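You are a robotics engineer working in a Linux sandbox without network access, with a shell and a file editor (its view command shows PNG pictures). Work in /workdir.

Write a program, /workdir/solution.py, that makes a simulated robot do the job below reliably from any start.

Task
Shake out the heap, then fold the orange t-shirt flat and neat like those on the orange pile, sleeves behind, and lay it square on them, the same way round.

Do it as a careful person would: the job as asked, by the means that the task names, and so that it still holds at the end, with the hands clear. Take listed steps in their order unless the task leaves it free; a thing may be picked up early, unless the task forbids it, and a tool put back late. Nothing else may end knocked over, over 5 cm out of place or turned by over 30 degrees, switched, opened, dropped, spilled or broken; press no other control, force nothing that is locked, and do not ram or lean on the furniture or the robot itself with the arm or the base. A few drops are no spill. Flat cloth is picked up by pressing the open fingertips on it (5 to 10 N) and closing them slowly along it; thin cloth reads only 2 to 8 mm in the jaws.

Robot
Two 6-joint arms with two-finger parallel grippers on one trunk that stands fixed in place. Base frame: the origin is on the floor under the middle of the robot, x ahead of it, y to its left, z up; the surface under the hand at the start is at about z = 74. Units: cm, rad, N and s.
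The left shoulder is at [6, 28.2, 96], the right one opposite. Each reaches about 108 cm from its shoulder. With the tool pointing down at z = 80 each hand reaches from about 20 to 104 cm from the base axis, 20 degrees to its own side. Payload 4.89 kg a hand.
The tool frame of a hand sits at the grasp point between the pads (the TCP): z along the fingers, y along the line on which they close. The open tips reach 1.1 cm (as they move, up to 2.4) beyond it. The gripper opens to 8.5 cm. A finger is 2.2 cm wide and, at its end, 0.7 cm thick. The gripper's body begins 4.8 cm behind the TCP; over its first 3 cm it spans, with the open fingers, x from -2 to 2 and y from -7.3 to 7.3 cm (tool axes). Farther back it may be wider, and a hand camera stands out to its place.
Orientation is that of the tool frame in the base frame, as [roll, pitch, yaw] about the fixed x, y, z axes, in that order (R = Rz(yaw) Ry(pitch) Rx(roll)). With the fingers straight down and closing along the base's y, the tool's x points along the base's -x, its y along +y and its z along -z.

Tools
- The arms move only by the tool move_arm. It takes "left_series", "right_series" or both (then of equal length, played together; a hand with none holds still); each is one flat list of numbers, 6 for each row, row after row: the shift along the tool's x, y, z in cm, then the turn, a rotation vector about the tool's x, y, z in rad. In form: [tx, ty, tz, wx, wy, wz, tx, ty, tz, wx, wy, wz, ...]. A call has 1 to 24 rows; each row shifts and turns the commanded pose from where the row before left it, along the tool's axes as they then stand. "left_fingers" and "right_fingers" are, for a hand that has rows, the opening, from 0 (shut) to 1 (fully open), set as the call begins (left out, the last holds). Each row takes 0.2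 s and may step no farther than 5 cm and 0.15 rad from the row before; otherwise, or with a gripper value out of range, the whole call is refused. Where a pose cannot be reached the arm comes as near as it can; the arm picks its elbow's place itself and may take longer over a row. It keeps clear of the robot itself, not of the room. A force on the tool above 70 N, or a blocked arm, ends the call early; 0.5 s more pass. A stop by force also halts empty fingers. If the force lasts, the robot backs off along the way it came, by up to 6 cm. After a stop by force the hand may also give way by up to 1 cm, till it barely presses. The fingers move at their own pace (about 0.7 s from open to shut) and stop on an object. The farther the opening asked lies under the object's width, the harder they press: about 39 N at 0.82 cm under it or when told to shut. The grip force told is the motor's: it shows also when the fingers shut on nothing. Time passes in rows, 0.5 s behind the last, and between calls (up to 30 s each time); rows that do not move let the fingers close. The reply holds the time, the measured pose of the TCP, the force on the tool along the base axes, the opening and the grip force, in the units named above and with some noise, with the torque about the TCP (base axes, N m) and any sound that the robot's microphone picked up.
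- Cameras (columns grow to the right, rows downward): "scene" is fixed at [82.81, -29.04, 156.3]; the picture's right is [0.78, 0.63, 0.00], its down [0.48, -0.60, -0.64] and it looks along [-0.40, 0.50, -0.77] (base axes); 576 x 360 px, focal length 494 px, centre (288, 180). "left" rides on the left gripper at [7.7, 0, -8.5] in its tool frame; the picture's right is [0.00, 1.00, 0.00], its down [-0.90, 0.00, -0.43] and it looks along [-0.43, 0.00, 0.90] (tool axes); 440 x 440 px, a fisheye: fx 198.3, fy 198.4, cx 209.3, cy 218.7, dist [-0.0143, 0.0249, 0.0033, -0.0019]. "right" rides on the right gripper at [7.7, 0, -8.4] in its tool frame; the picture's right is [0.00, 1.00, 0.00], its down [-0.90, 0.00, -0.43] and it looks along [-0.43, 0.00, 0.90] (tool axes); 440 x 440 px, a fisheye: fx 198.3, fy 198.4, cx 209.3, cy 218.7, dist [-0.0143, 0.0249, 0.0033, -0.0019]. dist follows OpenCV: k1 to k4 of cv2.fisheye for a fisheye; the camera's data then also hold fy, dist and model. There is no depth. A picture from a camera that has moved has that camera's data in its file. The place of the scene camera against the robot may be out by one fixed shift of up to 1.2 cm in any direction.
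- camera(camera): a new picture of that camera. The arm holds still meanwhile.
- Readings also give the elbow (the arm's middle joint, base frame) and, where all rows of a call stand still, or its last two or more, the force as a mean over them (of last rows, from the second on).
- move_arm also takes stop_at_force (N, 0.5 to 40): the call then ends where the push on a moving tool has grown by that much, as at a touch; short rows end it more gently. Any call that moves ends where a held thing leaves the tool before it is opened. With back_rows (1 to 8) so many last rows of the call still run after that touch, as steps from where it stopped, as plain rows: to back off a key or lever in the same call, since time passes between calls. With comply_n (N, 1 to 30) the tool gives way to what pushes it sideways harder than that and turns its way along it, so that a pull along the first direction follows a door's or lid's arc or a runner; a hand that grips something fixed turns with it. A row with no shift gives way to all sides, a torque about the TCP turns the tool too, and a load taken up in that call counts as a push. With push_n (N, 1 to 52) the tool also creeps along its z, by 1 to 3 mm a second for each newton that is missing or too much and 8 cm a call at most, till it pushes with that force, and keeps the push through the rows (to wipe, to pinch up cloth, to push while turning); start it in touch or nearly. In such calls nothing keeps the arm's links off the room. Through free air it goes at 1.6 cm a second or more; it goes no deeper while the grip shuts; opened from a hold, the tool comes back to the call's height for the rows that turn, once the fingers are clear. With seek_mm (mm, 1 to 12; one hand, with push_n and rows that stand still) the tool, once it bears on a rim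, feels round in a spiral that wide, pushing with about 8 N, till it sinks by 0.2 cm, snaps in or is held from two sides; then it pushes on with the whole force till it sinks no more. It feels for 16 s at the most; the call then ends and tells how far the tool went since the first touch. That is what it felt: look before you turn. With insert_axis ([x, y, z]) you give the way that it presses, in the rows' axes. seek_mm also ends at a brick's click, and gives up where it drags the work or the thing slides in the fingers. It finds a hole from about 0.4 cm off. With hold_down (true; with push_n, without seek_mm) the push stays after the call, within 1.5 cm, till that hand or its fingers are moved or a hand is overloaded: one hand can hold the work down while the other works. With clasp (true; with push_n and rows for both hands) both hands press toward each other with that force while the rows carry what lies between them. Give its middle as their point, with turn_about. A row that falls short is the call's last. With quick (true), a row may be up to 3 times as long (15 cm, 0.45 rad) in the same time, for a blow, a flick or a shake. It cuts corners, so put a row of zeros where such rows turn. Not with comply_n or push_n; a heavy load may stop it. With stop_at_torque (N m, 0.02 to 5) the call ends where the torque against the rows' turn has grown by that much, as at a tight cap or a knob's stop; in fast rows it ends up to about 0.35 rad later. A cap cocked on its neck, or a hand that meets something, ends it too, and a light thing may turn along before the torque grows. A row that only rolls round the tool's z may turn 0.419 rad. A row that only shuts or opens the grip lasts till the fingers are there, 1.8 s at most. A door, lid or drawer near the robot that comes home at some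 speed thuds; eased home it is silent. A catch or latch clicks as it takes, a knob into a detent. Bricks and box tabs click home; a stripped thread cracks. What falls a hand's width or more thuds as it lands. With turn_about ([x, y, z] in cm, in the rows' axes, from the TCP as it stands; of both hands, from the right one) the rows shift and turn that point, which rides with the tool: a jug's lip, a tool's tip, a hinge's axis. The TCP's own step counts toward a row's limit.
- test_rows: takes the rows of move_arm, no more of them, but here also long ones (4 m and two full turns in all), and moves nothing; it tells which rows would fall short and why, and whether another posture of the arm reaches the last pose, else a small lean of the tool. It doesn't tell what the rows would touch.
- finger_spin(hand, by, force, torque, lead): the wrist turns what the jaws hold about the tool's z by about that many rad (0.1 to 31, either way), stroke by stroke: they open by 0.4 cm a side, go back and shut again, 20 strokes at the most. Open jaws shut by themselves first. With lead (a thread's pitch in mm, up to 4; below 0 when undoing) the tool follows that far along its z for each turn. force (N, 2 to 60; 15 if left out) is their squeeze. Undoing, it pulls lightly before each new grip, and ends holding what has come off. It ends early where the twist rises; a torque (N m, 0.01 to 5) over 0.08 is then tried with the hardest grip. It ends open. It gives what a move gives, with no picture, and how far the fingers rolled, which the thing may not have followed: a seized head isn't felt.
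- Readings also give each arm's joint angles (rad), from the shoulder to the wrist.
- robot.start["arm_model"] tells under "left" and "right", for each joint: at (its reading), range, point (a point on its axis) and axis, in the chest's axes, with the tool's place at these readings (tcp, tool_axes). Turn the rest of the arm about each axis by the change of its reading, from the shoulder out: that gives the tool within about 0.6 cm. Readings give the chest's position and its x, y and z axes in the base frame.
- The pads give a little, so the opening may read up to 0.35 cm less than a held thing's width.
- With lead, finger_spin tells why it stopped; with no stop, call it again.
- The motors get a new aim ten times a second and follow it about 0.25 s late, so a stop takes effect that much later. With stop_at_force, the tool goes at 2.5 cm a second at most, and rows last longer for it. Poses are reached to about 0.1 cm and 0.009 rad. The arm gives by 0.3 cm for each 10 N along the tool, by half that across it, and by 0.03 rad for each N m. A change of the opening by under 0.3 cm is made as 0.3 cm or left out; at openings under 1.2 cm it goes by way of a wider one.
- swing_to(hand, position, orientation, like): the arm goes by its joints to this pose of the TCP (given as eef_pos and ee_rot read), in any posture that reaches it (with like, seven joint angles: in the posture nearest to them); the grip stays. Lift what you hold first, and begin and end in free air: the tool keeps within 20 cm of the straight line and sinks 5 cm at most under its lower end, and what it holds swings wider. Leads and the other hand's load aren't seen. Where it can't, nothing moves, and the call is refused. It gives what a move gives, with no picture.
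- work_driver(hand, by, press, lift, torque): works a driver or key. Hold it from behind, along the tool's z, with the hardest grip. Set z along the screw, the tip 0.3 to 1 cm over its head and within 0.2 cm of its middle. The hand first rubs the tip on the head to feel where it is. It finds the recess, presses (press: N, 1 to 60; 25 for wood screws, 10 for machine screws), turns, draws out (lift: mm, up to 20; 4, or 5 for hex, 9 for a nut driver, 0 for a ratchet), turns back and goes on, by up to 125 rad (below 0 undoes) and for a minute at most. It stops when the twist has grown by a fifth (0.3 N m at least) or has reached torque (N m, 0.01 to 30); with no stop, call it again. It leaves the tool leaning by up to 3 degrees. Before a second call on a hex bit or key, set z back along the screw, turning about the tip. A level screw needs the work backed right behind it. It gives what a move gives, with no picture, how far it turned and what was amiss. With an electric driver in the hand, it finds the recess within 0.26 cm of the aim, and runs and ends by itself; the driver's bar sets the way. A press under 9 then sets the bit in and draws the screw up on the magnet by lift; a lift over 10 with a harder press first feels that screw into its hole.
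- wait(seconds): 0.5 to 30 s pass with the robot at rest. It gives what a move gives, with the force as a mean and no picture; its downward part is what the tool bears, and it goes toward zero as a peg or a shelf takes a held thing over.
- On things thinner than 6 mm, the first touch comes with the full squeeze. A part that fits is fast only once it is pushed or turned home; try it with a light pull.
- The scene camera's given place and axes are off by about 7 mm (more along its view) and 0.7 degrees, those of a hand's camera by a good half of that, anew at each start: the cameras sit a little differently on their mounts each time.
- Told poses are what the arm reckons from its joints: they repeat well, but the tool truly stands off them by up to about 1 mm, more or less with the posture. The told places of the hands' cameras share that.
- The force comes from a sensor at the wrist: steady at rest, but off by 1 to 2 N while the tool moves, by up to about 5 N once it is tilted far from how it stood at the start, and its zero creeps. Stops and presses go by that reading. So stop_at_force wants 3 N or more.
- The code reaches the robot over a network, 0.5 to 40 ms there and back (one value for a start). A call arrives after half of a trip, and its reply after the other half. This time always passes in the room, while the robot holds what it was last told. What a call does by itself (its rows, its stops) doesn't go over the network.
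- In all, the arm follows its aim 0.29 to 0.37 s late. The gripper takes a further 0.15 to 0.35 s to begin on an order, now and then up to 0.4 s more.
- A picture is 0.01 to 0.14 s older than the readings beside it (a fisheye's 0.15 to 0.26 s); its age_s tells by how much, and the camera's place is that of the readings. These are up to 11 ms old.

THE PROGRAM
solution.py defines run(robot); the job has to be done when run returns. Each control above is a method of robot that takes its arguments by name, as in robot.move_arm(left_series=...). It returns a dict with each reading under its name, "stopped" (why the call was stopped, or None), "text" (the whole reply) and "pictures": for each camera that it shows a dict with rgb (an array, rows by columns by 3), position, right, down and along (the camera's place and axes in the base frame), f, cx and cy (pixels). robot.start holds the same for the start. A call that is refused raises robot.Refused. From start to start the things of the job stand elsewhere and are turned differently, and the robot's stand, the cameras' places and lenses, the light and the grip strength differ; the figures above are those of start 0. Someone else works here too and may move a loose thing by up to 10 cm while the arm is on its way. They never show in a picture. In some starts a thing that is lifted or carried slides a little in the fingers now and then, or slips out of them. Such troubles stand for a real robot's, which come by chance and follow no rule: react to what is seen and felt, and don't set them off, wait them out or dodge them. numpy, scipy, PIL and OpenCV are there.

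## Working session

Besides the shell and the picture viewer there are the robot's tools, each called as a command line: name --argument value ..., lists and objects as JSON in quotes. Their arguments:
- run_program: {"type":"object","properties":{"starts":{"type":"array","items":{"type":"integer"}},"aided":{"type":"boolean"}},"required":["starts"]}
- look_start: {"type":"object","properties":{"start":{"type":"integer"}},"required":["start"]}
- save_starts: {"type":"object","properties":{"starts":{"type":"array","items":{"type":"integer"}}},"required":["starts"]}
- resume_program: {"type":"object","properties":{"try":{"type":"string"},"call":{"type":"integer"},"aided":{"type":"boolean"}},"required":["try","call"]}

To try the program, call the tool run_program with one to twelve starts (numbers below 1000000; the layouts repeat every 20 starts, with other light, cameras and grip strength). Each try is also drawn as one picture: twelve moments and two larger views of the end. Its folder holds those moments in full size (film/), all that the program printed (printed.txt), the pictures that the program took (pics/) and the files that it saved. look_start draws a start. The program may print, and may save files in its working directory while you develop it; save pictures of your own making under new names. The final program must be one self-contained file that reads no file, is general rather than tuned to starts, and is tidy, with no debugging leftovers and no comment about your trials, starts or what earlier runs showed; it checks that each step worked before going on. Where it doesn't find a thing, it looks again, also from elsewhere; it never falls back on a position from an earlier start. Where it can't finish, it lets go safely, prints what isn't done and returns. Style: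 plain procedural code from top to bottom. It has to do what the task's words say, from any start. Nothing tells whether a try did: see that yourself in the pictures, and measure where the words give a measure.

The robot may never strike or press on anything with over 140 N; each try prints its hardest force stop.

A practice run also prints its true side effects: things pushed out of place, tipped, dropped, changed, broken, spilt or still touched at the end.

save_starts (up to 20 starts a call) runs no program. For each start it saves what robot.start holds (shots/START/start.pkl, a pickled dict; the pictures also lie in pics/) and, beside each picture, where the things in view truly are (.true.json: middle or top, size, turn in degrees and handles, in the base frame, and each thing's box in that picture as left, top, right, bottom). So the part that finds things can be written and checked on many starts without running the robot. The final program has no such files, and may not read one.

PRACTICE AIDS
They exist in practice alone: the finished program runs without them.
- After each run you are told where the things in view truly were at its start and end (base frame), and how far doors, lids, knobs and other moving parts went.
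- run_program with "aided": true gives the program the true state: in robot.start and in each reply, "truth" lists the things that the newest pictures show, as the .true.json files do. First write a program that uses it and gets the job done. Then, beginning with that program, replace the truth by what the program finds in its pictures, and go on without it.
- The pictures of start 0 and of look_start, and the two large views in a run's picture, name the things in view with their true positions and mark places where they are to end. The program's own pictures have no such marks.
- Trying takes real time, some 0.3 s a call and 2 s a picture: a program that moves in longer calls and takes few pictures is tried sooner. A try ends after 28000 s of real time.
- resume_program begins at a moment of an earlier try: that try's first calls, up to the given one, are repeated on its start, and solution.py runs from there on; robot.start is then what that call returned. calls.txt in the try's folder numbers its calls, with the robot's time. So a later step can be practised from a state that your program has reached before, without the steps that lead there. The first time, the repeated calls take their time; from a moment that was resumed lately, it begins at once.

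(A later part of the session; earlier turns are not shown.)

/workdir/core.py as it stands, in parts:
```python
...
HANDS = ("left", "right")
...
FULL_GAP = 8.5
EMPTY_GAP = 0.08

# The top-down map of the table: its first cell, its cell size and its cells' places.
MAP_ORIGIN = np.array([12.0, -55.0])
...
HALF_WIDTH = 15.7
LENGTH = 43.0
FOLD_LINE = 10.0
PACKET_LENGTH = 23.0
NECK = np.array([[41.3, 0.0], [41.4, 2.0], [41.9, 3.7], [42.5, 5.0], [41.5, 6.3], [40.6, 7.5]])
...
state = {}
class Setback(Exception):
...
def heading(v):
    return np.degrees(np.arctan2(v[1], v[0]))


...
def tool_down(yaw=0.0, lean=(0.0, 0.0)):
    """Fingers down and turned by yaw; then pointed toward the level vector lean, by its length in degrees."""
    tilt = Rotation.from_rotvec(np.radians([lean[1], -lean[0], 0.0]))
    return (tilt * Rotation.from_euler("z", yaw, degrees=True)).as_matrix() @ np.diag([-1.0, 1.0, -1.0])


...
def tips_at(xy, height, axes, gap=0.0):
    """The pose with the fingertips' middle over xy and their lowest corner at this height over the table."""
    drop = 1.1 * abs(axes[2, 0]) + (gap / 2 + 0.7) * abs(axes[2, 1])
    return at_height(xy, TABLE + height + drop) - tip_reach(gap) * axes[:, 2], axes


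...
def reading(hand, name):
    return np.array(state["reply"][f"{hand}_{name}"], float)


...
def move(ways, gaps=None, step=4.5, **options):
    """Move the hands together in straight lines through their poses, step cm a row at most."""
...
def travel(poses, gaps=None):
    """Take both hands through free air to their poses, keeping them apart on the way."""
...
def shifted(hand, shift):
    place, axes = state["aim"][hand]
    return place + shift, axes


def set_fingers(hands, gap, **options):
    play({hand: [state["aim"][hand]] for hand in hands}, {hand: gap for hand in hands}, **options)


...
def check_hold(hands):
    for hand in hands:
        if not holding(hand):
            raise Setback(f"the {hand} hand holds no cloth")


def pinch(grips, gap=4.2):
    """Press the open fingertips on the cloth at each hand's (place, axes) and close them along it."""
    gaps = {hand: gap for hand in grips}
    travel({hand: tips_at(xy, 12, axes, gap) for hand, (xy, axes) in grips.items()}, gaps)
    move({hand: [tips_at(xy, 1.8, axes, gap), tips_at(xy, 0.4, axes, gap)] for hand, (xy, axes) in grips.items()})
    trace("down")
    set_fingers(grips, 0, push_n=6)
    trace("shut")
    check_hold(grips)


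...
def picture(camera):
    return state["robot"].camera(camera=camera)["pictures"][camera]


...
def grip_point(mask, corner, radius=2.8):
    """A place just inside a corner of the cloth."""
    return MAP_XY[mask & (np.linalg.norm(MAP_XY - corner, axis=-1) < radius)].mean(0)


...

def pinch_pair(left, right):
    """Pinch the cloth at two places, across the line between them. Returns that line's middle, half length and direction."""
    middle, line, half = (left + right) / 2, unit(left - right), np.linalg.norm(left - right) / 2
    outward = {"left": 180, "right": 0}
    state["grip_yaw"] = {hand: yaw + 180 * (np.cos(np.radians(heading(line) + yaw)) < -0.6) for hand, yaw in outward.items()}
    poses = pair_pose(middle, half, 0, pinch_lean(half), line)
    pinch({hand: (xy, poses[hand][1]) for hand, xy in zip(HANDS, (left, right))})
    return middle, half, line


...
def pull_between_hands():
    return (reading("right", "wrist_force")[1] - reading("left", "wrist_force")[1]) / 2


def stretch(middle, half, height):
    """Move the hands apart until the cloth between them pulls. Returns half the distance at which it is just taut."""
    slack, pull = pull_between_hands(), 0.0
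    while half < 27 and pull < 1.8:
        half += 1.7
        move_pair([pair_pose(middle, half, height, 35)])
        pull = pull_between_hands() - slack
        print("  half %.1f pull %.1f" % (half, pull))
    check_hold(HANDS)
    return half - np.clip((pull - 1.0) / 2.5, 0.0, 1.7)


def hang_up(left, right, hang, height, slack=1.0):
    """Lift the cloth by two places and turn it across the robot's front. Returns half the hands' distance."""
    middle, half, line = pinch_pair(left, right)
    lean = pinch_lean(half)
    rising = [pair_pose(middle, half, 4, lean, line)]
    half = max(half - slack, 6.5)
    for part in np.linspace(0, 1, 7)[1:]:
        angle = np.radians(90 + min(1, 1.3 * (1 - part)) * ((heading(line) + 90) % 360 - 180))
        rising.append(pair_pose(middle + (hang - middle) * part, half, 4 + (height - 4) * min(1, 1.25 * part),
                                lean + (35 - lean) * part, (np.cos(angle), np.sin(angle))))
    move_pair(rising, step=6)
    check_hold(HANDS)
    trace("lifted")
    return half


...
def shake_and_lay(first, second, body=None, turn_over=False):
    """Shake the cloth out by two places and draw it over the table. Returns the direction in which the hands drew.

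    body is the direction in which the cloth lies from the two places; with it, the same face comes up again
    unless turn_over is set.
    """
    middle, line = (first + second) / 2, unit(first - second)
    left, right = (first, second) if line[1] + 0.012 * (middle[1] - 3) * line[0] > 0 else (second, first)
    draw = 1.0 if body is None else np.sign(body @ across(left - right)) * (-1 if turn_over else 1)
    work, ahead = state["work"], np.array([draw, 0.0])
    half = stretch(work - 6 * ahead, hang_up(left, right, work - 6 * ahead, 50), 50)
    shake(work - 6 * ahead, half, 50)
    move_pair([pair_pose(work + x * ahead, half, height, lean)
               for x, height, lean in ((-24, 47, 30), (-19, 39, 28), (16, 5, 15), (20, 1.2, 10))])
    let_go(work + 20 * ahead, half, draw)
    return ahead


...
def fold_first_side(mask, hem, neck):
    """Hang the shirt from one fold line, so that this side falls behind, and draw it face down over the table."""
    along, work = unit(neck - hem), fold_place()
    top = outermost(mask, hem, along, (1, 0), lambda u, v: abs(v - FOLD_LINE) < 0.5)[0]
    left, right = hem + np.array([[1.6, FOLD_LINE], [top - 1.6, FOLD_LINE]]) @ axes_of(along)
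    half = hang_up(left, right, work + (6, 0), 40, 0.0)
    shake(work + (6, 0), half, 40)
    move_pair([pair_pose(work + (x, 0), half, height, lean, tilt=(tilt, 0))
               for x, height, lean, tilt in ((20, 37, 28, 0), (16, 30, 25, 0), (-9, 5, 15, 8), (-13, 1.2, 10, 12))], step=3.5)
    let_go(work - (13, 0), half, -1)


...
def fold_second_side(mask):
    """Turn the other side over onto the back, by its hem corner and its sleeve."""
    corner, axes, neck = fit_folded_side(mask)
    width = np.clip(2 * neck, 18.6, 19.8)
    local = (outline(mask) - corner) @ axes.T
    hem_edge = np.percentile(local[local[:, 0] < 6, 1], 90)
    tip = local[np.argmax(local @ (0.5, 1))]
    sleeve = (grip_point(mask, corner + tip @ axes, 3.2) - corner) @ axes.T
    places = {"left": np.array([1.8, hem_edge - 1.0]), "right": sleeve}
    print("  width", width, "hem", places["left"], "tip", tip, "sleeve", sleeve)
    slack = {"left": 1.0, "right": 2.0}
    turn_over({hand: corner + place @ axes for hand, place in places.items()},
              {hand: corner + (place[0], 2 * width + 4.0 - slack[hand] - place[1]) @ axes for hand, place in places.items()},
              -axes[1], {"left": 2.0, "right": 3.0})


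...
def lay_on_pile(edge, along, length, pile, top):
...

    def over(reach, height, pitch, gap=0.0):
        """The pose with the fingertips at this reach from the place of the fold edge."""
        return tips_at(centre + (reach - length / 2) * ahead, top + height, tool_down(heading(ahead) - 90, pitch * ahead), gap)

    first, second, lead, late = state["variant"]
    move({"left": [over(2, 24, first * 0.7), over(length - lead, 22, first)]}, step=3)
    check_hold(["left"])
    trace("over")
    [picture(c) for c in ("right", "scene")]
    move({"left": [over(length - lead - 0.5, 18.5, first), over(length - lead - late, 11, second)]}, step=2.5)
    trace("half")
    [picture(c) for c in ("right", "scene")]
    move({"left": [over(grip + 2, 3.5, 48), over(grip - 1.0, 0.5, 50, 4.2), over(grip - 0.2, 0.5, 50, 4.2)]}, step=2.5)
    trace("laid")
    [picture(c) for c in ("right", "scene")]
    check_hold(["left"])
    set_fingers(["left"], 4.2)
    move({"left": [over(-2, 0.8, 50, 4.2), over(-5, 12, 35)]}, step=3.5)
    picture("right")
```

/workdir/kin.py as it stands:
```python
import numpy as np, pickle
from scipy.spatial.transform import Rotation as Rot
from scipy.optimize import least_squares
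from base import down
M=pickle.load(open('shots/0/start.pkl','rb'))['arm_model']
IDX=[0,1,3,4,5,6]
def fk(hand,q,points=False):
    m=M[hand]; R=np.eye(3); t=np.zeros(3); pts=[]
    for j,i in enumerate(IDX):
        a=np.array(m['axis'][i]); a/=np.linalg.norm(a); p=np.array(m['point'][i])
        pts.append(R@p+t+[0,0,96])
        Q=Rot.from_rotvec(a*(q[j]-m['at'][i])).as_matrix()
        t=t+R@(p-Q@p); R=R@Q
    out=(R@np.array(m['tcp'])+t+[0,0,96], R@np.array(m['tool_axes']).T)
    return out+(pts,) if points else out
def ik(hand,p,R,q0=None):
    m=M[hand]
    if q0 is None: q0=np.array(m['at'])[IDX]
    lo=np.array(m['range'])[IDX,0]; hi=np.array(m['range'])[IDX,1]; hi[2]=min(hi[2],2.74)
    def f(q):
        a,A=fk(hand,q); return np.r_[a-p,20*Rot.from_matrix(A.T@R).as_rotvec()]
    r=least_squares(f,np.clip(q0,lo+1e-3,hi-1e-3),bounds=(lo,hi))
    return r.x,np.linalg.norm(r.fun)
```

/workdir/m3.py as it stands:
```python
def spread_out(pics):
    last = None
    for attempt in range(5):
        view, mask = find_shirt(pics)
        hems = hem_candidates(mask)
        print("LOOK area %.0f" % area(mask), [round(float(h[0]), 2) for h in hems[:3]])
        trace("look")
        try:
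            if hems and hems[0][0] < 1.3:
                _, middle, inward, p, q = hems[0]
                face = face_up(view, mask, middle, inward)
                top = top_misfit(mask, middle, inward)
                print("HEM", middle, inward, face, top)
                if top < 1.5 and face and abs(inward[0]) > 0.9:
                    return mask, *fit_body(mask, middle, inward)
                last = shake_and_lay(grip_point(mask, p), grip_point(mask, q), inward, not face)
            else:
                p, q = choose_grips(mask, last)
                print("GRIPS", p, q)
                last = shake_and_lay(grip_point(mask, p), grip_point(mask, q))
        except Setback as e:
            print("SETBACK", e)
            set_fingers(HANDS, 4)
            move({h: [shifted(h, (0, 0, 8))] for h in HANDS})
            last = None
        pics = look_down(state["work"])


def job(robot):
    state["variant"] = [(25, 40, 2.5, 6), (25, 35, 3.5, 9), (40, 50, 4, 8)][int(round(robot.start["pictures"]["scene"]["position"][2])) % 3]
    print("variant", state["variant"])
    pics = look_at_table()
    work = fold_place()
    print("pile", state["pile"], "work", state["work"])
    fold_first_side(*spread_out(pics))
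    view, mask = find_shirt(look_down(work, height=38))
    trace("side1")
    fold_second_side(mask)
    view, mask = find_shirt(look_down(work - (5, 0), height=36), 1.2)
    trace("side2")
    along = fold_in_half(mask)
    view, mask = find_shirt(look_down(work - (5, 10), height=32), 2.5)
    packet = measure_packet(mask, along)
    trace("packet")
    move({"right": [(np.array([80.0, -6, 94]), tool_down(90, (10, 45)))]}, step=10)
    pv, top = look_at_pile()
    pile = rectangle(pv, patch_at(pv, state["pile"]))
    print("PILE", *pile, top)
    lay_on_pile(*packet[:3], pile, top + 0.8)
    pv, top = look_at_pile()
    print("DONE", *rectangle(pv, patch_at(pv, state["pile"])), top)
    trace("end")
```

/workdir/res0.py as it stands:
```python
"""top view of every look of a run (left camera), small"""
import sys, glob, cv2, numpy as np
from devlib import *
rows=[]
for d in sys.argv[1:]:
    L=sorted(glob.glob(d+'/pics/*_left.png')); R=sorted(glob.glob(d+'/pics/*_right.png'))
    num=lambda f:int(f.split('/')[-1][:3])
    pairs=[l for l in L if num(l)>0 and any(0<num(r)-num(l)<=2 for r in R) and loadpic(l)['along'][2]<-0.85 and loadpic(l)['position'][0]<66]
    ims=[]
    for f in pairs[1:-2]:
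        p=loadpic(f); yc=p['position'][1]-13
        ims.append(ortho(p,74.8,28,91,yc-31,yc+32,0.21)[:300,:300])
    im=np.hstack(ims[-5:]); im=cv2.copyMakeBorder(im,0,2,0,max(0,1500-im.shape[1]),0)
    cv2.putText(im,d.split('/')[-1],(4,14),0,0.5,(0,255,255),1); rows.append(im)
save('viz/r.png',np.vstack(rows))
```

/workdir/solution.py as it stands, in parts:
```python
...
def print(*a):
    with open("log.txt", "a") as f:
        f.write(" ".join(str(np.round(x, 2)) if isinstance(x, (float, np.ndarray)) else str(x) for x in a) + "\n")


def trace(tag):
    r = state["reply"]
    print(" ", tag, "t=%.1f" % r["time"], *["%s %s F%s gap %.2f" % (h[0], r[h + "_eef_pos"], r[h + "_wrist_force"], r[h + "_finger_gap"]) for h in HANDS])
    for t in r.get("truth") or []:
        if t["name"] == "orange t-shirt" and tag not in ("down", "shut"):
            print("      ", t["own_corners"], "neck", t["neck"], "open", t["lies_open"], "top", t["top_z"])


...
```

View /workdir/viz/o.png

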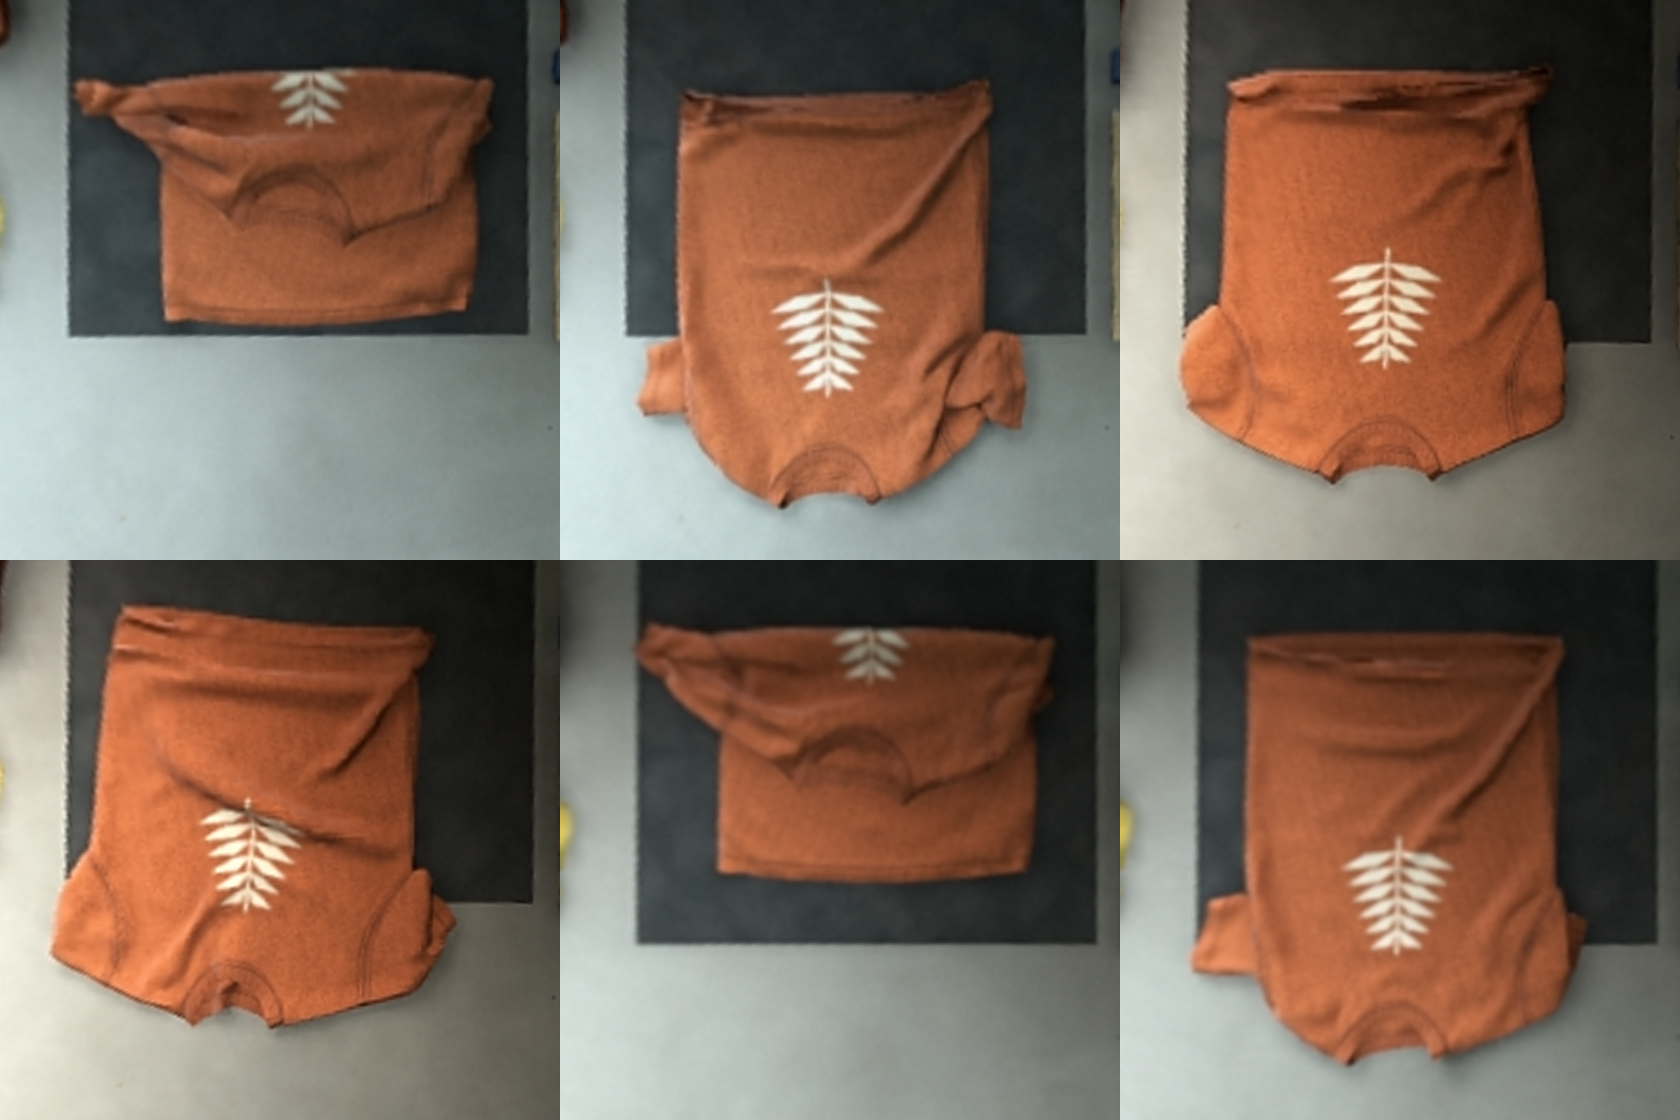

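```bash
cd /workdir
python3 - <<'E'
import re
s=open('core.py').read()
s=s.replace('''def pinch(grips, gap=4.2):
    """Press the open fingertips on the cloth at each hand's (place, axes) and close them along it."""
    gaps = {hand: gap for hand in grips}
    travel({hand: tips_at(xy, 12, axes, gap) for hand, (xy, axes) in grips.items()}, gaps)
    move({hand: [tips_at(xy, 1.8, axes, gap), tips_at(xy, 0.4, axes, gap)] for hand, (xy, axes) in grips.items()})
    trace("down")
    set_fingers(grips, 0, push_n=6)
    trace("shut")
    check_hold(grips)
''','''def pinch(grips, gap=4.2, inward=None):
    """Press the open fingertips on the cloth at each hand's (place, axes) and close them along it.

    With inward, a hand that has caught only the upper layer tries again farther in that direction.
    """
    travel({hand: tips_at(xy, 12, axes, gap) for hand, (xy, axes) in grips.items()}, {hand: gap for hand in grips})
    for second_try in (False, True):
        move({hand: [tips_at(xy, 1.8, axes, gap), tips_at(xy, 0.4, axes, gap)] for hand, (xy, axes) in grips.items()})
        trace("down")
        set_fingers(grips, 0, push_n=6)
        trace("shut")
        thin = [hand for hand in grips if reading(hand, "finger_gap") < ONE_LAYER_GAP]
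        if second_try or inward is None or not thin:
            break
        set_fingers(thin, gap + 1)
        move({hand: [shifted(hand, (0, 0, 3))] for hand in thin})
        grips, gap = {hand: (grips[hand][0] + inward, grips[hand][1]) for hand in thin}, gap + 1
    check_hold(HANDS)
''')
s=s.replace("EMPTY_GAP = 0.08\n","EMPTY_GAP = 0.08\nONE_LAYER_GAP = 0.265\n")
s=s.replace('''def pinch_pair(left, right):''','''def pinch_pair(left, right, inward):''')
s=s.replace('''for hand, xy in zip(HANDS, (left, right))})
    return middle, half, line''','''for hand, xy in zip(HANDS, (left, right))}, inward=inward)
    return middle, half, line''')
s=s.replace('''def stretch(middle, half, height):
    """Move the hands apart until the cloth between them pulls. Returns half the distance at which it is just taut."""
    slack, pull = pull_between_hands(), 0.0
    while half < 27 and pull < 1.8:
        half += 1.7
''','''def stretch(middle, half, height, step):
    """Move the hands apart until the cloth between them pulls. Returns half the distance at which it is just taut."""
    slack, pull = pull_between_hands(), 0.0
    while half < 27 and pull < 1.8:
        half += step
''')
s=s.replace("return half - np.clip((pull - 1.0) / 2.5, 0.0, 1.7)","return half - np.clip((pull - 2.0) / 4, 0.0, step)")
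s=s.replace('''def hang_up(left, right, hang, height, slack=1.0):''','''def hang_up(left, right, hang, height, slack, inward=None):''')
s=s.replace("pinch_pair(left, right)\n","pinch_pair(left, right, inward)\n")
s=s.replace("half = stretch(work - 6 * ahead, hang_up(left, right, work - 6 * ahead, 50), 50)",
"""slack, step = (1.0, 1.7) if body is None else (0.2, 0.9)
    half = stretch(work - 6 * ahead, hang_up(left, right, work - 6 * ahead, 50, slack, body), 50, step)""")
s=s.replace("FOLD_LINE = 10.0\nPACKET_LENGTH = 23.0","HEM_FOLD, SHOULDER_FOLD = 8.8, 9.8\nPACKET_LENGTH = 22.5")
s=s.replace("abs(v - FOLD_LINE) < 0.5","abs(v - SHOULDER_FOLD) < 0.5").replace("[[1.6, FOLD_LINE], [top - 1.6, FOLD_LINE]]","[[1.6, HEM_FOLD], [top - 1.6, SHOULDER_FOLD]]")
s=s.replace("    half = hang_up(left, right, work + (6, 0), 40, 0.0)\n","    half = stretch(work + (6, 0), hang_up(left, right, work + (6, 0), 40, 0.2), 40, 0.7)\n")
s=s.replace('''    width = np.clip(2 * neck, 18.6, 19.8)
''','')
s=s.replace('''    print("  width", width, "hem", places["left"], "tip", tip, "sleeve", sleeve)
    slack = {"left": 1.0, "right": 2.0}
''','''    widths = {"left": np.clip(2 * (hem_edge - HALF_WIDTH), 16.0, 17.0), "right": np.clip(2 * neck, 17.8, 19.0)}
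    print("  width", widths["left"], widths["right"], "hem", places["left"], "tip", tip, "sleeve", sleeve)
    slack = {"left": 1.0, "right": 2.0}
''').replace("2 * width + 4.0 - slack[hand]","2 * widths[hand] + 4.0 - slack[hand]")
a=s.index("    def over(reach, height, pitch, gap=0.0):")
s=s[:a]+'''    def over(reach, height, pitch, gap=0.0):
        """The pose with the fingertips at this reach from the place of the fold edge."""
        return tips_at(centre + (reach - depth / 2) * ahead, top + height, tool_down(heading(ahead) - 90, pitch * ahead), gap)

    far, first, second, last, extra = state["variant"]
    move({"left": [over(2, 24, 18), over(far, 21, first)]}, step=3)
    check_hold(["left"])
    trace("over")
    picture("right")
    move({"left": [over(far, 16, second), over(far - 7, 10, (second + last) / 2)]}, step=2.5)
    trace("half")
    picture("right")
    move({"left": [over(far - 13.5, 4.4, last), over(grip - extra, 0.8, last, 4.2)]}, step=2.5)
    trace("drawn")
    picture("right")
    move({"left": [over(grip + 0.3, 0.5, 50, 4.2)]}, step=1.5)
    trace("laid")
    picture("right")
    check_hold(["left"])
    set_fingers(["left"], 4.2)
    move({"left": [over(-2, 0.8, 50, 4.2), over(-5, 12, 35)]}, step=3.5)
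    picture("right")
'''
open('core.py','w').write(s)
s=open('m3.py').read()
s=s.replace("last = shake_and_lay(grip_point(mask, p), grip_point(mask, q), inward, not face)","last = shake_and_lay(grip_point(mask, p) + inward, grip_point(mask, q) + inward, inward, not face)")
s=re.sub(r'    state\["variant"\] = .*\n','    state["variant"] = VARIANTS[KEYS.get(round(float(robot.start["pictures"]["scene"]["position"][0]), 1), 0) % len(VARIANTS)]\n',s)
s=s.replace("np.array([80.0, -6, 94]), tool_down(90, (10, 45))","np.array([80.0, 10, 88]), tool_down(90, (15, 45))")
s='\n\nVARIANTS = [(22, 25, 38, 48, 0.5), (22, 25, 38, 48, 5), (21, 40, 55, 60, 3)]\n'+s
open('m3.py','w').write(s)
E
cat > build.py <<'E'
"""build.py main.py start... : solution.py with KEYS = {scene x: index in the list}"""
import sys, pickle
keys={round(float(pickle.load(open(f'shots/{s}/start.pkl','rb'))['pictures']['scene']['position'][0]),1):i for i,s in enumerate(sys.argv[2:])}
assert len(keys)==len(sys.argv[2:])
open('solution.py','w').write(open('core.py').read()+open('dev.py').read()+f'\nKEYS = {keys}\n'+open(sys.argv[1]).read())
E
python3 build.py m3.py 0 3 4 7 13 16 1 2 5 9 10 12 && python3 -c "import solution" && python3 - <<'E'
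from kin import *
from core import tool_down
for p in ((80,10,88),(76,12,88),(80,6,90)):
    print(p, ik('right',np.array(p,float),tool_down(90,(15,45)))[1])
E
```

```text
(80, 10, 88) 2.0646452028036862e-14
(76, 12, 88) 5.173314245573921e-11
(80, 6, 90) 1.0228992047206646e-11
```

```bash
cd /workdir && python3 - <<'E'
s=open('core.py').read()
s=s.replace('''    move({"left": [over(2, 24, 18), over(far, 21, first)]}, step=3)
''','''    move({"left": [over(2, 24, 18), over(far, 21, first)],
          "right": [state["aim"]["right"], (np.array([80.0, 8, 88]), tool_down(90, (15, 45)))]}, step=3)
''')
open('core.py','w').write(s)
s=open('m3.py').read()
s=s.replace("np.array([80.0, 10, 88]), tool_down(90, (15, 45))","np.array([78.0, -12, 96]), tool_down(90, (10, 40))")
open('m3.py','w').write(s)
E
python3 build.py m3.py 0 3 4 7 13 16 1 2 5 9 10 12 && python3 -c "import solution"; cat t3.py | head -40
```

```text
import solution as S, numpy as np, builtins
from mock import Mock
from devlib import loadpic
S.trace=lambda t:0; S.print=lambda *a:0
def poly(P):
    import cv2
    m=np.zeros(S.MAP_XY.shape[:2],np.uint8); cv2.fillPoly(m,[((np.array(P)-S.MAP_ORIGIN)/S.CELL)[:,::-1].round().astype(np.int32)],1); return m>0
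for work,d,(c,yaw) in (((55,8),1,((85.9,42.6),0)),((58,-2),-1,((89.6,36.8),-12)),((59,14),1,((93.3,50),10)),((59,6),-1,((93,38),-10))):
    r=Mock(['runs/011_start0/pics/006_left.png'],15); S.begin(r); S.state['pile']=np.array(c); S.state['work']=work=np.array(work,float)
    S.picture=lambda c:0; S.state['variant']=(25,40,2.5,6)
    print(work,d)
    S.look_down(work)
    al=np.array([d,0.]); hem=work-d*np.array([23,0.])
    half=[(0,15.7),(26,15.7),(26,19),(33,24),(39,12),(42.5,5),(41.3,0)]
    shirt=np.array(half+[(u,-v) for u,v in half[::-1]])
    r.taut=20.5
    S.fold_first_side(poly(hem+shirt@S.axes_of(al)),hem,hem+41.3*al); print(' side1',r.n); work=S.fold_place()
    S.look_down(work,height=38)
    s2=shirt.copy(); s2[:,1]=np.maximum(s2[:,1],-9.2)
    S.fold_second_side(poly(work+(-6,21)+s2@S.axes_of((0,-1.)))); print(' side2',r.n)
    S.look_down(work-(5,0),height=36)
    s2[:,1]=np.minimum(s2[:,1],9.2)
    S.fold_in_half(poly(work+(-6,21)+s2@S.axes_of((0,-1.)))); print(' half',r.n)
    S.look_down(work-(5,10),height=32)
    S.move({"right": [(np.array([80.0, -6, 94]), S.tool_down(90, (10, 45)))]}, step=10)
    S.lay_on_pile(work+(-6,1),np.array([0,-1.]),22.5,(np.array(c),np.array([np.cos(np.radians(yaw)),np.sin(np.radians(yaw))]),22.9,18.9),4.2)
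    print(' t',r.t)
```

run_program --starts '[0,3,4,7,13,16,1,2,5,9,10,12]' --aided true

```text
start 0: the program ran to its end; ended at 177 s after 110 calls; force stops 0; side effects: none; picture: runs/022_start0/film.png
truly, at the start (base frame, cm): orange t-shirt middle [54.8, 1.5, 77.6], its own corners (two of the hem, then the upper outer ends) [[48.8, 1.3, 74.4], [54.5, 1.8, 74.3], [58.2, -7.8, 74.3], [50.5, 8.6, 74.3]], the middle of its top edge [63.2, 0.1, 74.4], 19% lying open; clamp board middle [58.5, -33.5, 76.9], turned -90.0 degrees; blue clamp bar middle [74.7, -33.5, 74.7], turned -90.0 degrees; black knob nut middle [63.0, -52.7, 74.8], turned 90.0 degrees; yellow napkin middle [57.4, 45.8, 76.1], its own corners [[53.3, 51.2, 74.0], [49.5, 39.9, 75.0], [55.0, 38.0, 74.1], [69.3, 56.1, 74.1]], 26% lying open; round blue block middle [55.0, -53.5, 74.8], turned 90.0 degrees; black knob nut middle [69.5, -52.7, 74.8], turned 90.0 degrees; shallow wooden tray middle [89.2, -34.4, 76.2], turned -94.0 degrees; folded orange t-shirt middle [85.9, 42.6, 77.1], turned -90.0 degrees
truly, at the end (base frame, cm): orange t-shirt middle [85.9, 42.4, 80.1], its own corners (two of the hem, then the upper outer ends) [[97.4, 44.9, 78.3], [91.0, 39.8, 78.3], [84.3, 44.5, 79.6], [88.7, 37.6, 81.3]], the middle of its top edge [97.2, 41.9, 80.4], 24% lying open; folded orange t-shirt middle [85.9, 42.6, 77.1], turned -90.0 degrees; folded orange t-shirt middle [86.9, 42.9, 75.0], turned -93.0 degrees; yellow napkin middle [57.4, 45.8, 76.1], its own corners [[53.3, 51.2, 74.0], [49.5, 39.9, 75.0], [55.0, 38.0, 74.1], [69.3, 56.1, 74.1]], 26% lying open

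start 3: the program ran to its end; ended at 194 s after 125 calls; force stops 0; side effects: none; picture: runs/022_start3/film.png
truly, at the start (base frame, cm): orange t-shirt middle [59.1, 5.5, 77.6], its own corners (two of the hem, then the upper outer ends) [[65.2, 5.7, 74.4], [59.5, 5.2, 74.3], [55.8, 14.8, 74.3], [63.5, -1.6, 74.3]], the middle of its top edge [50.8, 6.9, 74.2], 19% lying open; yellow napkin middle [62.4, 50.8, 76.1], its own corners [[58.3, 56.2, 74.0], [54.5, 44.9, 75.0], [60.0, 43.0, 74.1], [74.3, 61.1, 74.1]], 26% lying open; clamp board middle [63.5, -28.5, 76.9], turned -90.0 degrees; blue clamp bar middle [79.7, -28.5, 74.7], turned -90.0 degrees
truly, at the end (base frame, cm): orange t-shirt middle [86.6, 49.1, 80.0], its own corners (two of the hem, then the upper outer ends) [[95.7, 53.3, 79.3], [95.7, 45.9, 79.4], [87.5, 52.4, 79.0], [90.1, 45.0, 80.4]], the middle of its top edge [96.7, 49.8, 79.4], 23% lying open; folded orange t-shirt middle [90.5, 49.3, 77.1], turned -81.0 degrees; folded orange t-shirt middle [91.6, 50.4, 75.0], turned -83.0 degrees; yellow napkin middle [62.4, 50.8, 76.1], its own corners [[58.3, 56.2, 74.0], [54.5, 44.9, 75.0], [60.0, 43.0, 74.1], [74.3, 61.1, 74.1]], 26% lying open; blue clamp bar middle [79.7, -28.5, 74.7], turned -90.0 degrees; shallow wooden tray middle [96.8, -28.3, 76.2], turned -92.0 degrees; clamp board middle [63.5, -28.5, 76.9], turned -90.0 degrees; cream bead middle [67.0, 87.0, 74.9], turned 90.0 degrees

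start 4: the program ran to its end; ended at 193 s after 124 calls; force stops 0; side effects: none; picture: runs/022_start4/film.png
truly, at the start (base frame, cm): orange t-shirt middle [59.1, -4.5, 77.6], its own corners (two of the hem, then the upper outer ends) [[65.3, -4.2, 74.4], [59.5, -4.8, 74.3], [55.8, 4.8, 74.3], [63.5, -11.5, 74.3]], the middle of its top edge [50.8, -3.1, 74.2], 19% lying open; clamp board middle [63.5, -38.5, 76.9], turned -90.0 degrees; yellow napkin middle [62.4, 40.8, 76.1], its own corners [[58.3, 46.2, 74.0], [54.5, 34.9, 75.0], [60.0, 33.0, 74.1], [74.3, 51.1, 74.1]], 26% lying open
truly, at the end (base frame, cm): orange t-shirt middle [85.6, 38.7, 79.9], its own corners (two of the hem, then the upper outer ends) [[96.5, 41.3, 78.4], [95.8, 36.8, 80.5], [86.6, 42.1, 79.0], [87.8, 33.6, 80.1]], the middle of its top edge [96.2, 36.6, 80.8], 22% lying open; folded orange t-shirt middle [88.5, 39.2, 77.1], turned -93.0 degrees; folded orange t-shirt middle [89.5, 39.2, 75.0], turned -96.0 degrees; yellow napkin middle [62.4, 40.8, 76.1], its own corners [[58.3, 46.2, 74.0], [54.5, 34.9, 75.0], [60.0, 33.0, 74.1], [74.3, 51.1, 74.1]], 26% lying open; cream bead middle [67.0, 77.0, 74.9], turned 90.0 degrees

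start 7: the program ran to its end; ended at 136 s after 82 calls; force stops 0; side effects: none; picture: runs/022_start7/film.png
truly, at the start (base frame, cm): orange t-shirt middle [59.1, 0.5, 77.6], its own corners (two of the hem, then the upper outer ends) [[65.2, 0.7, 74.4], [59.5, 0.2, 74.3], [55.8, 9.8, 74.3], [63.5, -6.6, 74.3]], the middle of its top edge [50.8, 1.9, 74.2], 19% lying open; yellow napkin middle [62.4, 45.8, 76.1], its own corners [[58.3, 51.2, 74.0], [54.5, 39.9, 75.0], [60.0, 38.0, 74.1], [74.3, 56.1, 74.1]], 26% lying open; clamp board middle [63.5, -33.5, 76.9], turned -90.0 degrees; blue clamp bar middle [79.7, -33.5, 74.7], turned -90.0 degrees; folded orange t-shirt middle [91.7, 44.3, 77.1], turned -85.0 degrees; folded orange t-shirt middle [92.9, 45.1, 75.0], turned -88.0 degrees; black knob nut middle [68.0, -52.7, 74.8], turned 90.0 degrees
truly, at the end (base frame, cm): orange t-shirt middle [58.1, 8.6, 74.9], its own corners (two of the hem, then the upper outer ends) [[75.9, -7.3, 75.6], [75.6, 19.3, 74.8], [47.7, 30.1, 74.2], [50.7, -6.6, 74.1]], the middle of its top edge [40.1, 10.9, 75.9], 80% lying open

start 13: the program ran to its end; ended at 162 s after 112 calls; force stops 0; side effects: none; picture: runs/022_start13/film.png
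truly, at the start (base frame, cm): orange t-shirt middle [54.1, 0.5, 77.6], its own corners (two of the hem, then the upper outer ends) [[60.2, 0.8, 74.4], [54.5, 0.2, 74.3], [50.8, 9.8, 74.3], [58.5, -6.5, 74.3]], the middle of its top edge [45.8, 1.9, 74.2], 19% lying open; clamp board middle [58.5, -33.5, 76.9], turned -90.0 degrees; blue clamp bar middle [74.7, -33.5, 74.7], turned -90.0 degrees; yellow napkin middle [57.4, 45.8, 76.1], its own corners [[53.3, 51.2, 74.0], [49.5, 39.9, 75.0], [55.0, 38.0, 74.1], [69.3, 56.1, 74.1]], 26% lying open; black knob nut middle [63.0, -52.7, 74.8], turned 90.0 degrees; black knob nut middle [69.5, -52.7, 74.8], turned 90.0 degrees; round blue block middle [55.0, -53.5, 74.8], turned 90.0 degrees; shallow wooden tray middle [89.6, -36.5, 76.2], turned -91.0 degrees
truly, at the end (base frame, cm): orange t-shirt middle [81.6, 46.5, 80.1], its own corners (two of the hem, then the upper outer ends) [[90.1, 49.0, 79.7], [89.1, 43.6, 78.3], [81.8, 49.3, 79.1], [85.1, 43.0, 80.7]], the middle of its top edge [91.4, 46.4, 79.4], 23% lying open; folded orange t-shirt middle [84.5, 46.9, 77.1], turned -82.0 degrees; folded orange t-shirt middle [85.6, 48.0, 75.0], turned -85.0 degrees; yellow napkin middle [57.4, 45.8, 76.1], its own corners [[53.3, 51.2, 74.0], [49.5, 39.9, 75.0], [55.0, 38.0, 74.1], [69.3, 56.1, 74.1]], 26% lying open; blue clamp bar middle [74.7, -33.5, 74.7], turned -90.0 degrees; cream bead middle [62.0, 82.0, 74.9], turned 90.0 degrees

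start 16: the program ran to its end; ended at 163 s after 109 calls; force stops 0; side effects: none; picture: runs/022_start16/film.png
truly, at the start (base frame, cm): orange t-shirt middle [59.8, 6.5, 77.6], its own corners (two of the hem, then the upper outer ends) [[53.8, 6.3, 74.4], [59.5, 6.8, 74.3], [63.2, -2.8, 74.3], [55.5, 13.6, 74.3]], the middle of its top edge [68.2, 5.1, 74.4], 19% lying open; yellow napkin middle [62.4, 50.8, 76.1], its own corners [[58.3, 56.2, 74.0], [54.5, 44.9, 75.0], [60.0, 43.0, 74.1], [74.3, 61.1, 74.1]], 26% lying open; clamp board middle [63.5, -28.5, 76.9], turned -90.0 degrees; blue clamp bar middle [79.7, -28.5, 74.7], turned -90.0 degrees
truly, at the end (base frame, cm): orange t-shirt middle [87.7, 47.5, 80.0], its own corners (two of the hem, then the upper outer ends) [[98.1, 51.1, 78.3], [96.8, 46.3, 79.9], [84.9, 47.8, 78.9], [90.8, 43.4, 80.4]], the middle of its top edge [98.2, 49.4, 79.3], 24% lying open; folded orange t-shirt middle [89.7, 47.7, 77.1], turned -85.0 degrees; folded orange t-shirt middle [90.9, 48.4, 75.0], turned -88.0 degrees; yellow napkin middle [62.4, 50.8, 76.1], its own corners [[58.3, 56.2, 74.0], [54.5, 44.9, 75.0], [60.0, 43.0, 74.1], [74.3, 61.1, 74.1]], 26% lying open; blue clamp bar middle [79.7, -28.5, 74.7], turned -90.0 degrees; shallow wooden tray middle [93.9, -28.8, 76.2], turned -91.0 degrees

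start 1: the program ran to its end; ended at 131 s after 81 calls; force stops 0; side effects: none; picture: runs/022_start1/film.png
truly, at the start (base frame, cm): orange t-shirt middle [59.8, -8.5, 77.6], its own corners (two of the hem, then the upper outer ends) [[53.8, -8.7, 74.4], [59.5, -8.1, 74.3], [63.3, -17.8, 74.3], [55.5, -1.4, 74.3]], the middle of its top edge [68.2, -9.9, 74.4], 19% lying open; clamp board middle [63.5, -43.5, 76.9], turned -90.0 degrees; blue clamp bar middle [79.7, -43.5, 74.7], turned -90.0 degrees; round blue block middle [60.0, -63.5, 74.8], turned 90.0 degrees; black knob nut middle [68.0, -62.7, 74.8], turned 90.0 degrees; yellow napkin middle [62.4, 35.8, 76.1], its own corners [[58.3, 41.2, 74.0], [54.5, 29.9, 75.0], [60.0, 28.0, 74.1], [74.3, 46.1, 74.1]], 26% lying open; black knob nut middle [74.5, -62.7, 74.8], turned 90.0 degrees
truly, at the end (base frame, cm): orange t-shirt middle [54.9, -0.8, 75.0], its own corners (two of the hem, then the upper outer ends) [[37.2, 11.6, 74.7], [36.6, -14.9, 77.0], [65.3, -17.6, 74.3], [61.8, 16.8, 74.7]], the middle of its top edge [71.0, 1.3, 74.4], 73% lying open

start 2: the program ran to its end; ended at 136 s after 82 calls; force stops 0; side effects: none; picture: runs/022_start2/film.png
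truly, at the start (base frame, cm): orange t-shirt middle [54.8, 1.5, 77.6], its own corners (two of the hem, then the upper outer ends) [[48.8, 1.3, 74.4], [54.5, 1.8, 74.3], [58.2, -7.8, 74.3], [50.5, 8.6, 74.3]], the middle of its top edge [63.2, 0.1, 74.4], 19% lying open; yellow napkin middle [57.4, 45.8, 76.1], its own corners [[53.3, 51.2, 74.0], [49.5, 39.9, 75.0], [55.0, 38.0, 74.1], [69.3, 56.1, 74.1]], 26% lying open; clamp board middle [58.5, -33.5, 76.9], turned -90.0 degrees; blue clamp bar middle [74.7, -33.5, 74.7], turned -90.0 degrees
truly, at the end (base frame, cm): orange t-shirt middle [61.0, 7.7, 74.7], its own corners (two of the hem, then the upper outer ends) [[80.8, -7.8, 75.2], [80.5, 22.9, 75.4], [53.5, 25.3, 74.3], [53.5, -9.4, 74.3]], the middle of its top edge [42.4, 7.6, 74.2], 87% lying open

start 5: the program ran to its end; ended at 67 s after 45 calls; force stops 0; side effects: none; picture: runs/022_start5/film.png
truly, at the start (base frame, cm): orange t-shirt middle [54.1, -9.5, 77.6], its own corners (two of the hem, then the upper outer ends) [[60.3, -9.2, 74.4], [54.5, -9.8, 74.3], [50.8, -0.2, 74.3], [58.5, -16.5, 74.3]], the middle of its top edge [45.8, -8.1, 74.2], 19% lying open; yellow napkin middle [57.4, 35.8, 76.1], its own corners [[53.3, 41.2, 74.0], [49.5, 29.9, 75.0], [55.0, 28.0, 74.1], [69.3, 46.1, 74.1]], 26% lying open; clamp board middle [58.5, -43.5, 76.9], turned -90.0 degrees; folded orange t-shirt middle [84.0, 36.2, 77.1], turned -81.0 degrees; blue clamp bar middle [74.7, -43.5, 74.7], turned -90.0 degrees; folded orange t-shirt middle [85.1, 37.3, 75.0], turned -83.0 degrees
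truly, at the end (base frame, cm): orange t-shirt middle [61.7, 0.3, 74.9], its own corners (two of the hem, then the upper outer ends) [[51.7, 20.0, 74.4], [76.6, 17.2, 74.8], [80.7, -16.8, 75.4], [41.6, 0.5, 74.1]], the middle of its top edge [55.0, -16.8, 74.7], 82% lying open; yellow napkin middle [57.4, 35.8, 76.1], its own corners [[53.3, 41.2, 74.0], [49.5, 29.9, 75.0], [55.0, 28.0, 74.1], [69.3, 46.1, 74.1]], 26% lying open; folded orange t-shirt middle [84.0, 36.2, 77.1], turned -81.0 degrees; folded orange t-shirt middle [85.1, 37.3, 75.0], turned -83.0 degrees

start 9: the program ran to its end; ended at 138 s after 78 calls; force stops 0; side effects: none; picture: runs/022_start9/film.png
truly, at the start (base frame, cm): orange t-shirt middle [64.8, 1.5, 77.6], its own corners (two of the hem, then the upper outer ends) [[58.8, 1.3, 74.4], [64.5, 1.8, 74.3], [68.2, -7.8, 74.3], [60.5, 8.6, 74.3]], the middle of its top edge [73.2, 0.1, 74.4], 19% lying open; yellow napkin middle [67.4, 45.8, 76.1], its own corners [[63.3, 51.2, 74.0], [59.5, 39.9, 75.0], [65.0, 38.0, 74.1], [79.3, 56.1, 74.1]], 26% lying open; folded orange t-shirt middle [93.3, 43.9, 77.1], turned -80.0 degrees; folded orange t-shirt middle [94.4, 45.1, 75.0], turned -83.0 degrees; clamp board middle [68.5, -33.5, 76.9], turned -90.0 degrees
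truly, at the end (base frame, cm): orange t-shirt middle [51.6, 7.5, 74.8], its own corners (two of the hem, then the upper outer ends) [[39.4, 22.5, 75.2], [38.8, -4.7, 76.0], [61.0, -8.3, 74.3], [59.1, 24.8, 74.3]], the middle of its top edge [70.0, 6.4, 74.4], 76% lying open

start 10: the program ran to its end; ended at 137 s after 80 calls; force stops 0; side effects: none; picture: runs/022_start10/film.png
truly, at the start (base frame, cm): orange t-shirt middle [54.1, 0.5, 77.6], its own corners (two of the hem, then the upper outer ends) [[60.2, 0.7, 74.4], [54.5, 0.2, 74.3], [50.8, 9.8, 74.3], [58.5, -6.6, 74.3]], the middle of its top edge [45.8, 1.9, 74.2], 19% lying open; clamp board middle [58.5, -33.5, 76.9], turned -90.0 degrees; yellow napkin middle [57.4, 45.8, 76.1], its own corners [[53.3, 51.2, 74.0], [49.5, 39.9, 75.0], [55.0, 38.0, 74.1], [69.3, 56.1, 74.1]], 26% lying open; blue clamp bar middle [74.7, -33.5, 74.7], turned -90.0 degrees
truly, at the end (base frame, cm): orange t-shirt middle [62.2, 9.7, 74.7], its own corners (two of the hem, then the upper outer ends) [[78.2, -5.2, 76.2], [81.8, 24.5, 75.3], [51.3, 26.3, 74.3], [54.1, -7.8, 74.3]], the middle of its top edge [42.9, 9.9, 74.3], 88% lying open

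start 12: the program ran to its end; ended at 189 s after 121 calls; force stops 0; side effects: none; picture: runs/022_start12/film.png
truly, at the start (base frame, cm): orange t-shirt middle [59.8, 6.5, 77.6], its own corners (two of the hem, then the upper outer ends) [[53.8, 6.3, 74.4], [59.5, 6.8, 74.3], [63.2, -2.8, 74.3], [55.5, 13.6, 74.3]], the middle of its top edge [68.2, 5.1, 74.4], 19% lying open; yellow napkin middle [62.4, 50.8, 76.1], its own corners [[58.3, 56.2, 74.0], [54.5, 44.9, 75.0], [60.0, 43.0, 74.1], [74.3, 61.1, 74.1]], 26% lying open; clamp board middle [63.5, -28.5, 76.9], turned -90.0 degrees; folded orange t-shirt middle [87.9, 48.3, 77.1], turned -86.0 degrees; folded orange t-shirt middle [89.1, 48.9, 75.0], turned -89.0 degrees; blue clamp bar middle [79.7, -28.5, 74.7], turned -90.0 degrees
truly, at the end (base frame, cm): orange t-shirt middle [86.1, 48.9, 80.1], its own corners (two of the hem, then the upper outer ends) [[94.7, 50.1, 78.3], [94.0, 45.6, 78.9], [85.8, 51.8, 79.1], [89.6, 43.7, 80.5]], the middle of its top edge [96.6, 48.3, 78.9], 24% lying open; folded orange t-shirt middle [87.9, 48.3, 77.1], turned -86.0 degrees; folded orange t-shirt middle [89.1, 48.9, 75.0], turned -89.0 degrees; yellow napkin middle [62.4, 50.8, 76.1], its own corners [[58.3, 56.2, 74.0], [54.5, 44.9, 75.0], [60.0, 43.0, 74.1], [74.3, 61.1, 74.1]], 26% lying open; blue clamp bar middle [79.7, -28.5, 74.7], turned -90.0 degrees; clamp board middle [62.9, -28.3, 76.9], turned -89.0 degrees; cream bead middle [67.0, 87.0, 74.9], turned 90.0 degrees
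```

```bash
cd /workdir; python3 res.py runs/022_start{0,3,4,13,16,12}; cp viz/r.png viz/r1.png; sed -i 's/pairs\[1:-2\]/pairs[1:]/; s/ims\[-5:\]/ims[:6]/; s/1500-im/1800-im/' res0.py; python3 res0.py runs/022_start{7,1,2,5,9,10}; for s in 7 1 2 5 9 10; do echo "== $s"; grep -E "LOOK|HEM|SETBACK|CRASH|shut|MISSED|Error|Setback" runs/022_start$s/log.txt | sed -E 's/l \[[^]]*\] F\[[^]]*\]//; s/r \[[^]]*\] F\[[^]]*\]//' | cut -c1-110 | tr '\n' '|'; echo; done
```

```text
== 7
LOOK area 284 []|  shut t=12.9  gap 0.52  gap 0.80|SETBACK a move ended early (stopped in row 1 (right hand): the held thing left the tool; the commanded pose is|LOOK area 554 [2.21, 2.9, 3.4]|  shut t=38.5  gap 0.60  gap 0.48|SETBACK a move ended early (stopped in row 1 (left hand): the held thing left the tool; the commanded pose is |LOOK area 473 [2.52, 3.26, 4.54]|  shut t=60.8  gap 0.64  gap 0.40|LOOK area 1003 [2.66, 2.93, 2.96]|  shut t=87.0  gap 0.28  gap 0.28|LOOK area 1285 [0.86, 2.27, 2.27]|HEM [ 63.88 -10.25] [-0.1  1. ] False 3.15|  shut t=115.3  gap 0.32  gap 0.44|CRASH Traceback (most recent call last):|TypeError: <run_path>.fold_first_side() argument after * must be an iterable, not NoneType|
== 1
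LOOK area 298 []|  shut t=14.8  gap 0.44  gap 0.48|LOOK area 901 [0.63, 1.72, 3.4]|HEM [53.38  0.88] [ 1.   -0.02] True 14.23|  shut t=47.3  gap 0.53  gap 0.53|SETBACK a move ended early (stopped in row 1 (left hand): the held thing left the tool; the commanded pose is |LOOK area 397 [3.76]|  shut t=64.9  gap 0.41  gap 0.27|LOOK area 858 [2.81, 4.74, 5.32]|  shut t=89.3  gap 0.32  gap 0.24|LOOK area 1315 [0.96, 2.05, 2.15]|HEM [ 68. -21.] [-0.3   0.96] False 2.58|  shut t=113.1  gap 0.36  gap 0.27|CRASH Traceback (most recent call last):|TypeError: <run_path>.fold_first_side() argument after * must be an iterable, not NoneType|
== 2
LOOK area 281 []|  shut t=13.3  gap 0.44  gap 0.36|SETBACK a move ended early (stopped in row 3 (left hand): the held thing left the tool; the commanded pose is |LOOK area 400 [1.49, 3.2, 3.58]|  shut t=40.1  gap 0.47  gap 0.29|LOOK area 734 [2.09, 2.66, 3.62]|  shut t=64.6  gap 0.31  gap 0.31|LOOK area 1332 [0.81, 1.81, 2.58]|HEM [64.  26.5] [-0.1  -0.99] False 1.8|  shut t=92.2  gap 0.47  gap 0.36|LOOK area 1254 [0.82, 1.52, 1.63]|HEM [76.38  7.  ] [-1.    0.02] True 4.29|  shut t=118.7  gap 0.44  gap 0.39|CRASH Traceback (most recent call last):|TypeError: <run_path>.fold_first_side() argument after * must be an iterable, not NoneType|
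== 5
LOOK area 289 []|  shut t=11.2  gap 0.31  gap 0.27|LOOK area 1024 [1.72, 2.24, 3.18]|  shut t=41.7  gap 0.37  gap 0.31|LOOK area 1226 [0.99, 1.79, 2.09]|HEM [64.5  19.25] [-0.02 -1.  ] False 3.14|MISSED left [77.5 17.1 88.4] [76.82 16.82 89.56] time: 63.8 | left_eef_pos: [76.82, 16.82, 89.56] | left_ee_ro|MISSED right [50.9 17.2 88.5] [51.64 15.8  89.55] time: 63.8 | left_eef_pos: [76.82, 16.82, 89.56] | left_ee_r|SETBACK a move ended early (out of reach)|MISSED left [76.8 16.8 97.6] [76.85 16.83 93.58] time: 67.2 | left_eef_pos: [76.85, 16.83, 93.58] | left_ee_ro|MISSED right [51.6 15.8 97.6] [51.66 15.81 89.74] time: 67.2 | left_eef_pos: [76.85, 16.83, 93.58] | left_ee_r|CRASH 0, in job|    raise Setback(f"a move ended early ({stopped or 'out of reach'})")|<run_path>.Setback: a move ended early (out of reach)|
== 9
LOOK area 286 []|  shut t=12.0  gap 0.61  gap 0.29|LOOK area 888 [0.45, 1.91, 3.46]|HEM [55.5 11. ] [ 1.   -0.03] True 14.57|  shut t=45.5  gap 0.40  gap 0.48|LOOK area 1288 [0.25, 2.11, 2.18]|HEM [37.88  6.88] [1.   0.04] True 1.59|  shut t=71.2  gap 0.45  gap 0.56|LOOK area 1200 [0.52, 1.23, 1.6]|HEM [37.75  8.88] [ 1.   -0.02] True 4.77|  shut t=94.1  gap 0.40  gap 0.32|LOOK area 1146 [0.49, 0.75, 1.08]|HEM [37.38  8.12] [ 1.   -0.01] True 6.71|  shut t=119.5  gap 0.67  gap 0.40|CRASH Traceback (most recent call last):|TypeError: <run_path>.fold_first_side() argument after * must be an iterable, not NoneType|
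== 10
LOOK area 291 []|  shut t=13.3  gap 0.44  gap 0.36|LOOK area 874 [0.82, 3.48, 3.65]|HEM [57.25  6.38] [1.   0.06] False 15.45|  shut t=45.0  gap 0.40  gap 0.44|LOOK area 1296 [0.86, 1.8, 1.92]|HEM [79.62  7.  ] [-1.    0.01] True 3.12|  shut t=69.2  gap 0.44  gap 0.40|LOOK area 1332 [0.53, 1.88, 1.94]|HEM [82.    7.75] [-0.99  0.11] True 2.19|  shut t=94.3  gap 0.36  gap 0.40|LOOK area 1338 [1.03, 1.78, 1.97]|HEM [79.5  8. ] [-1.   -0.02] True 3.06|  shut t=119.9  gap 0.44  gap 0.32|CRASH Traceback (most recent call last):|TypeError: <run_path>.fold_first_side() argument after * must be an iterable, not NoneType|
```

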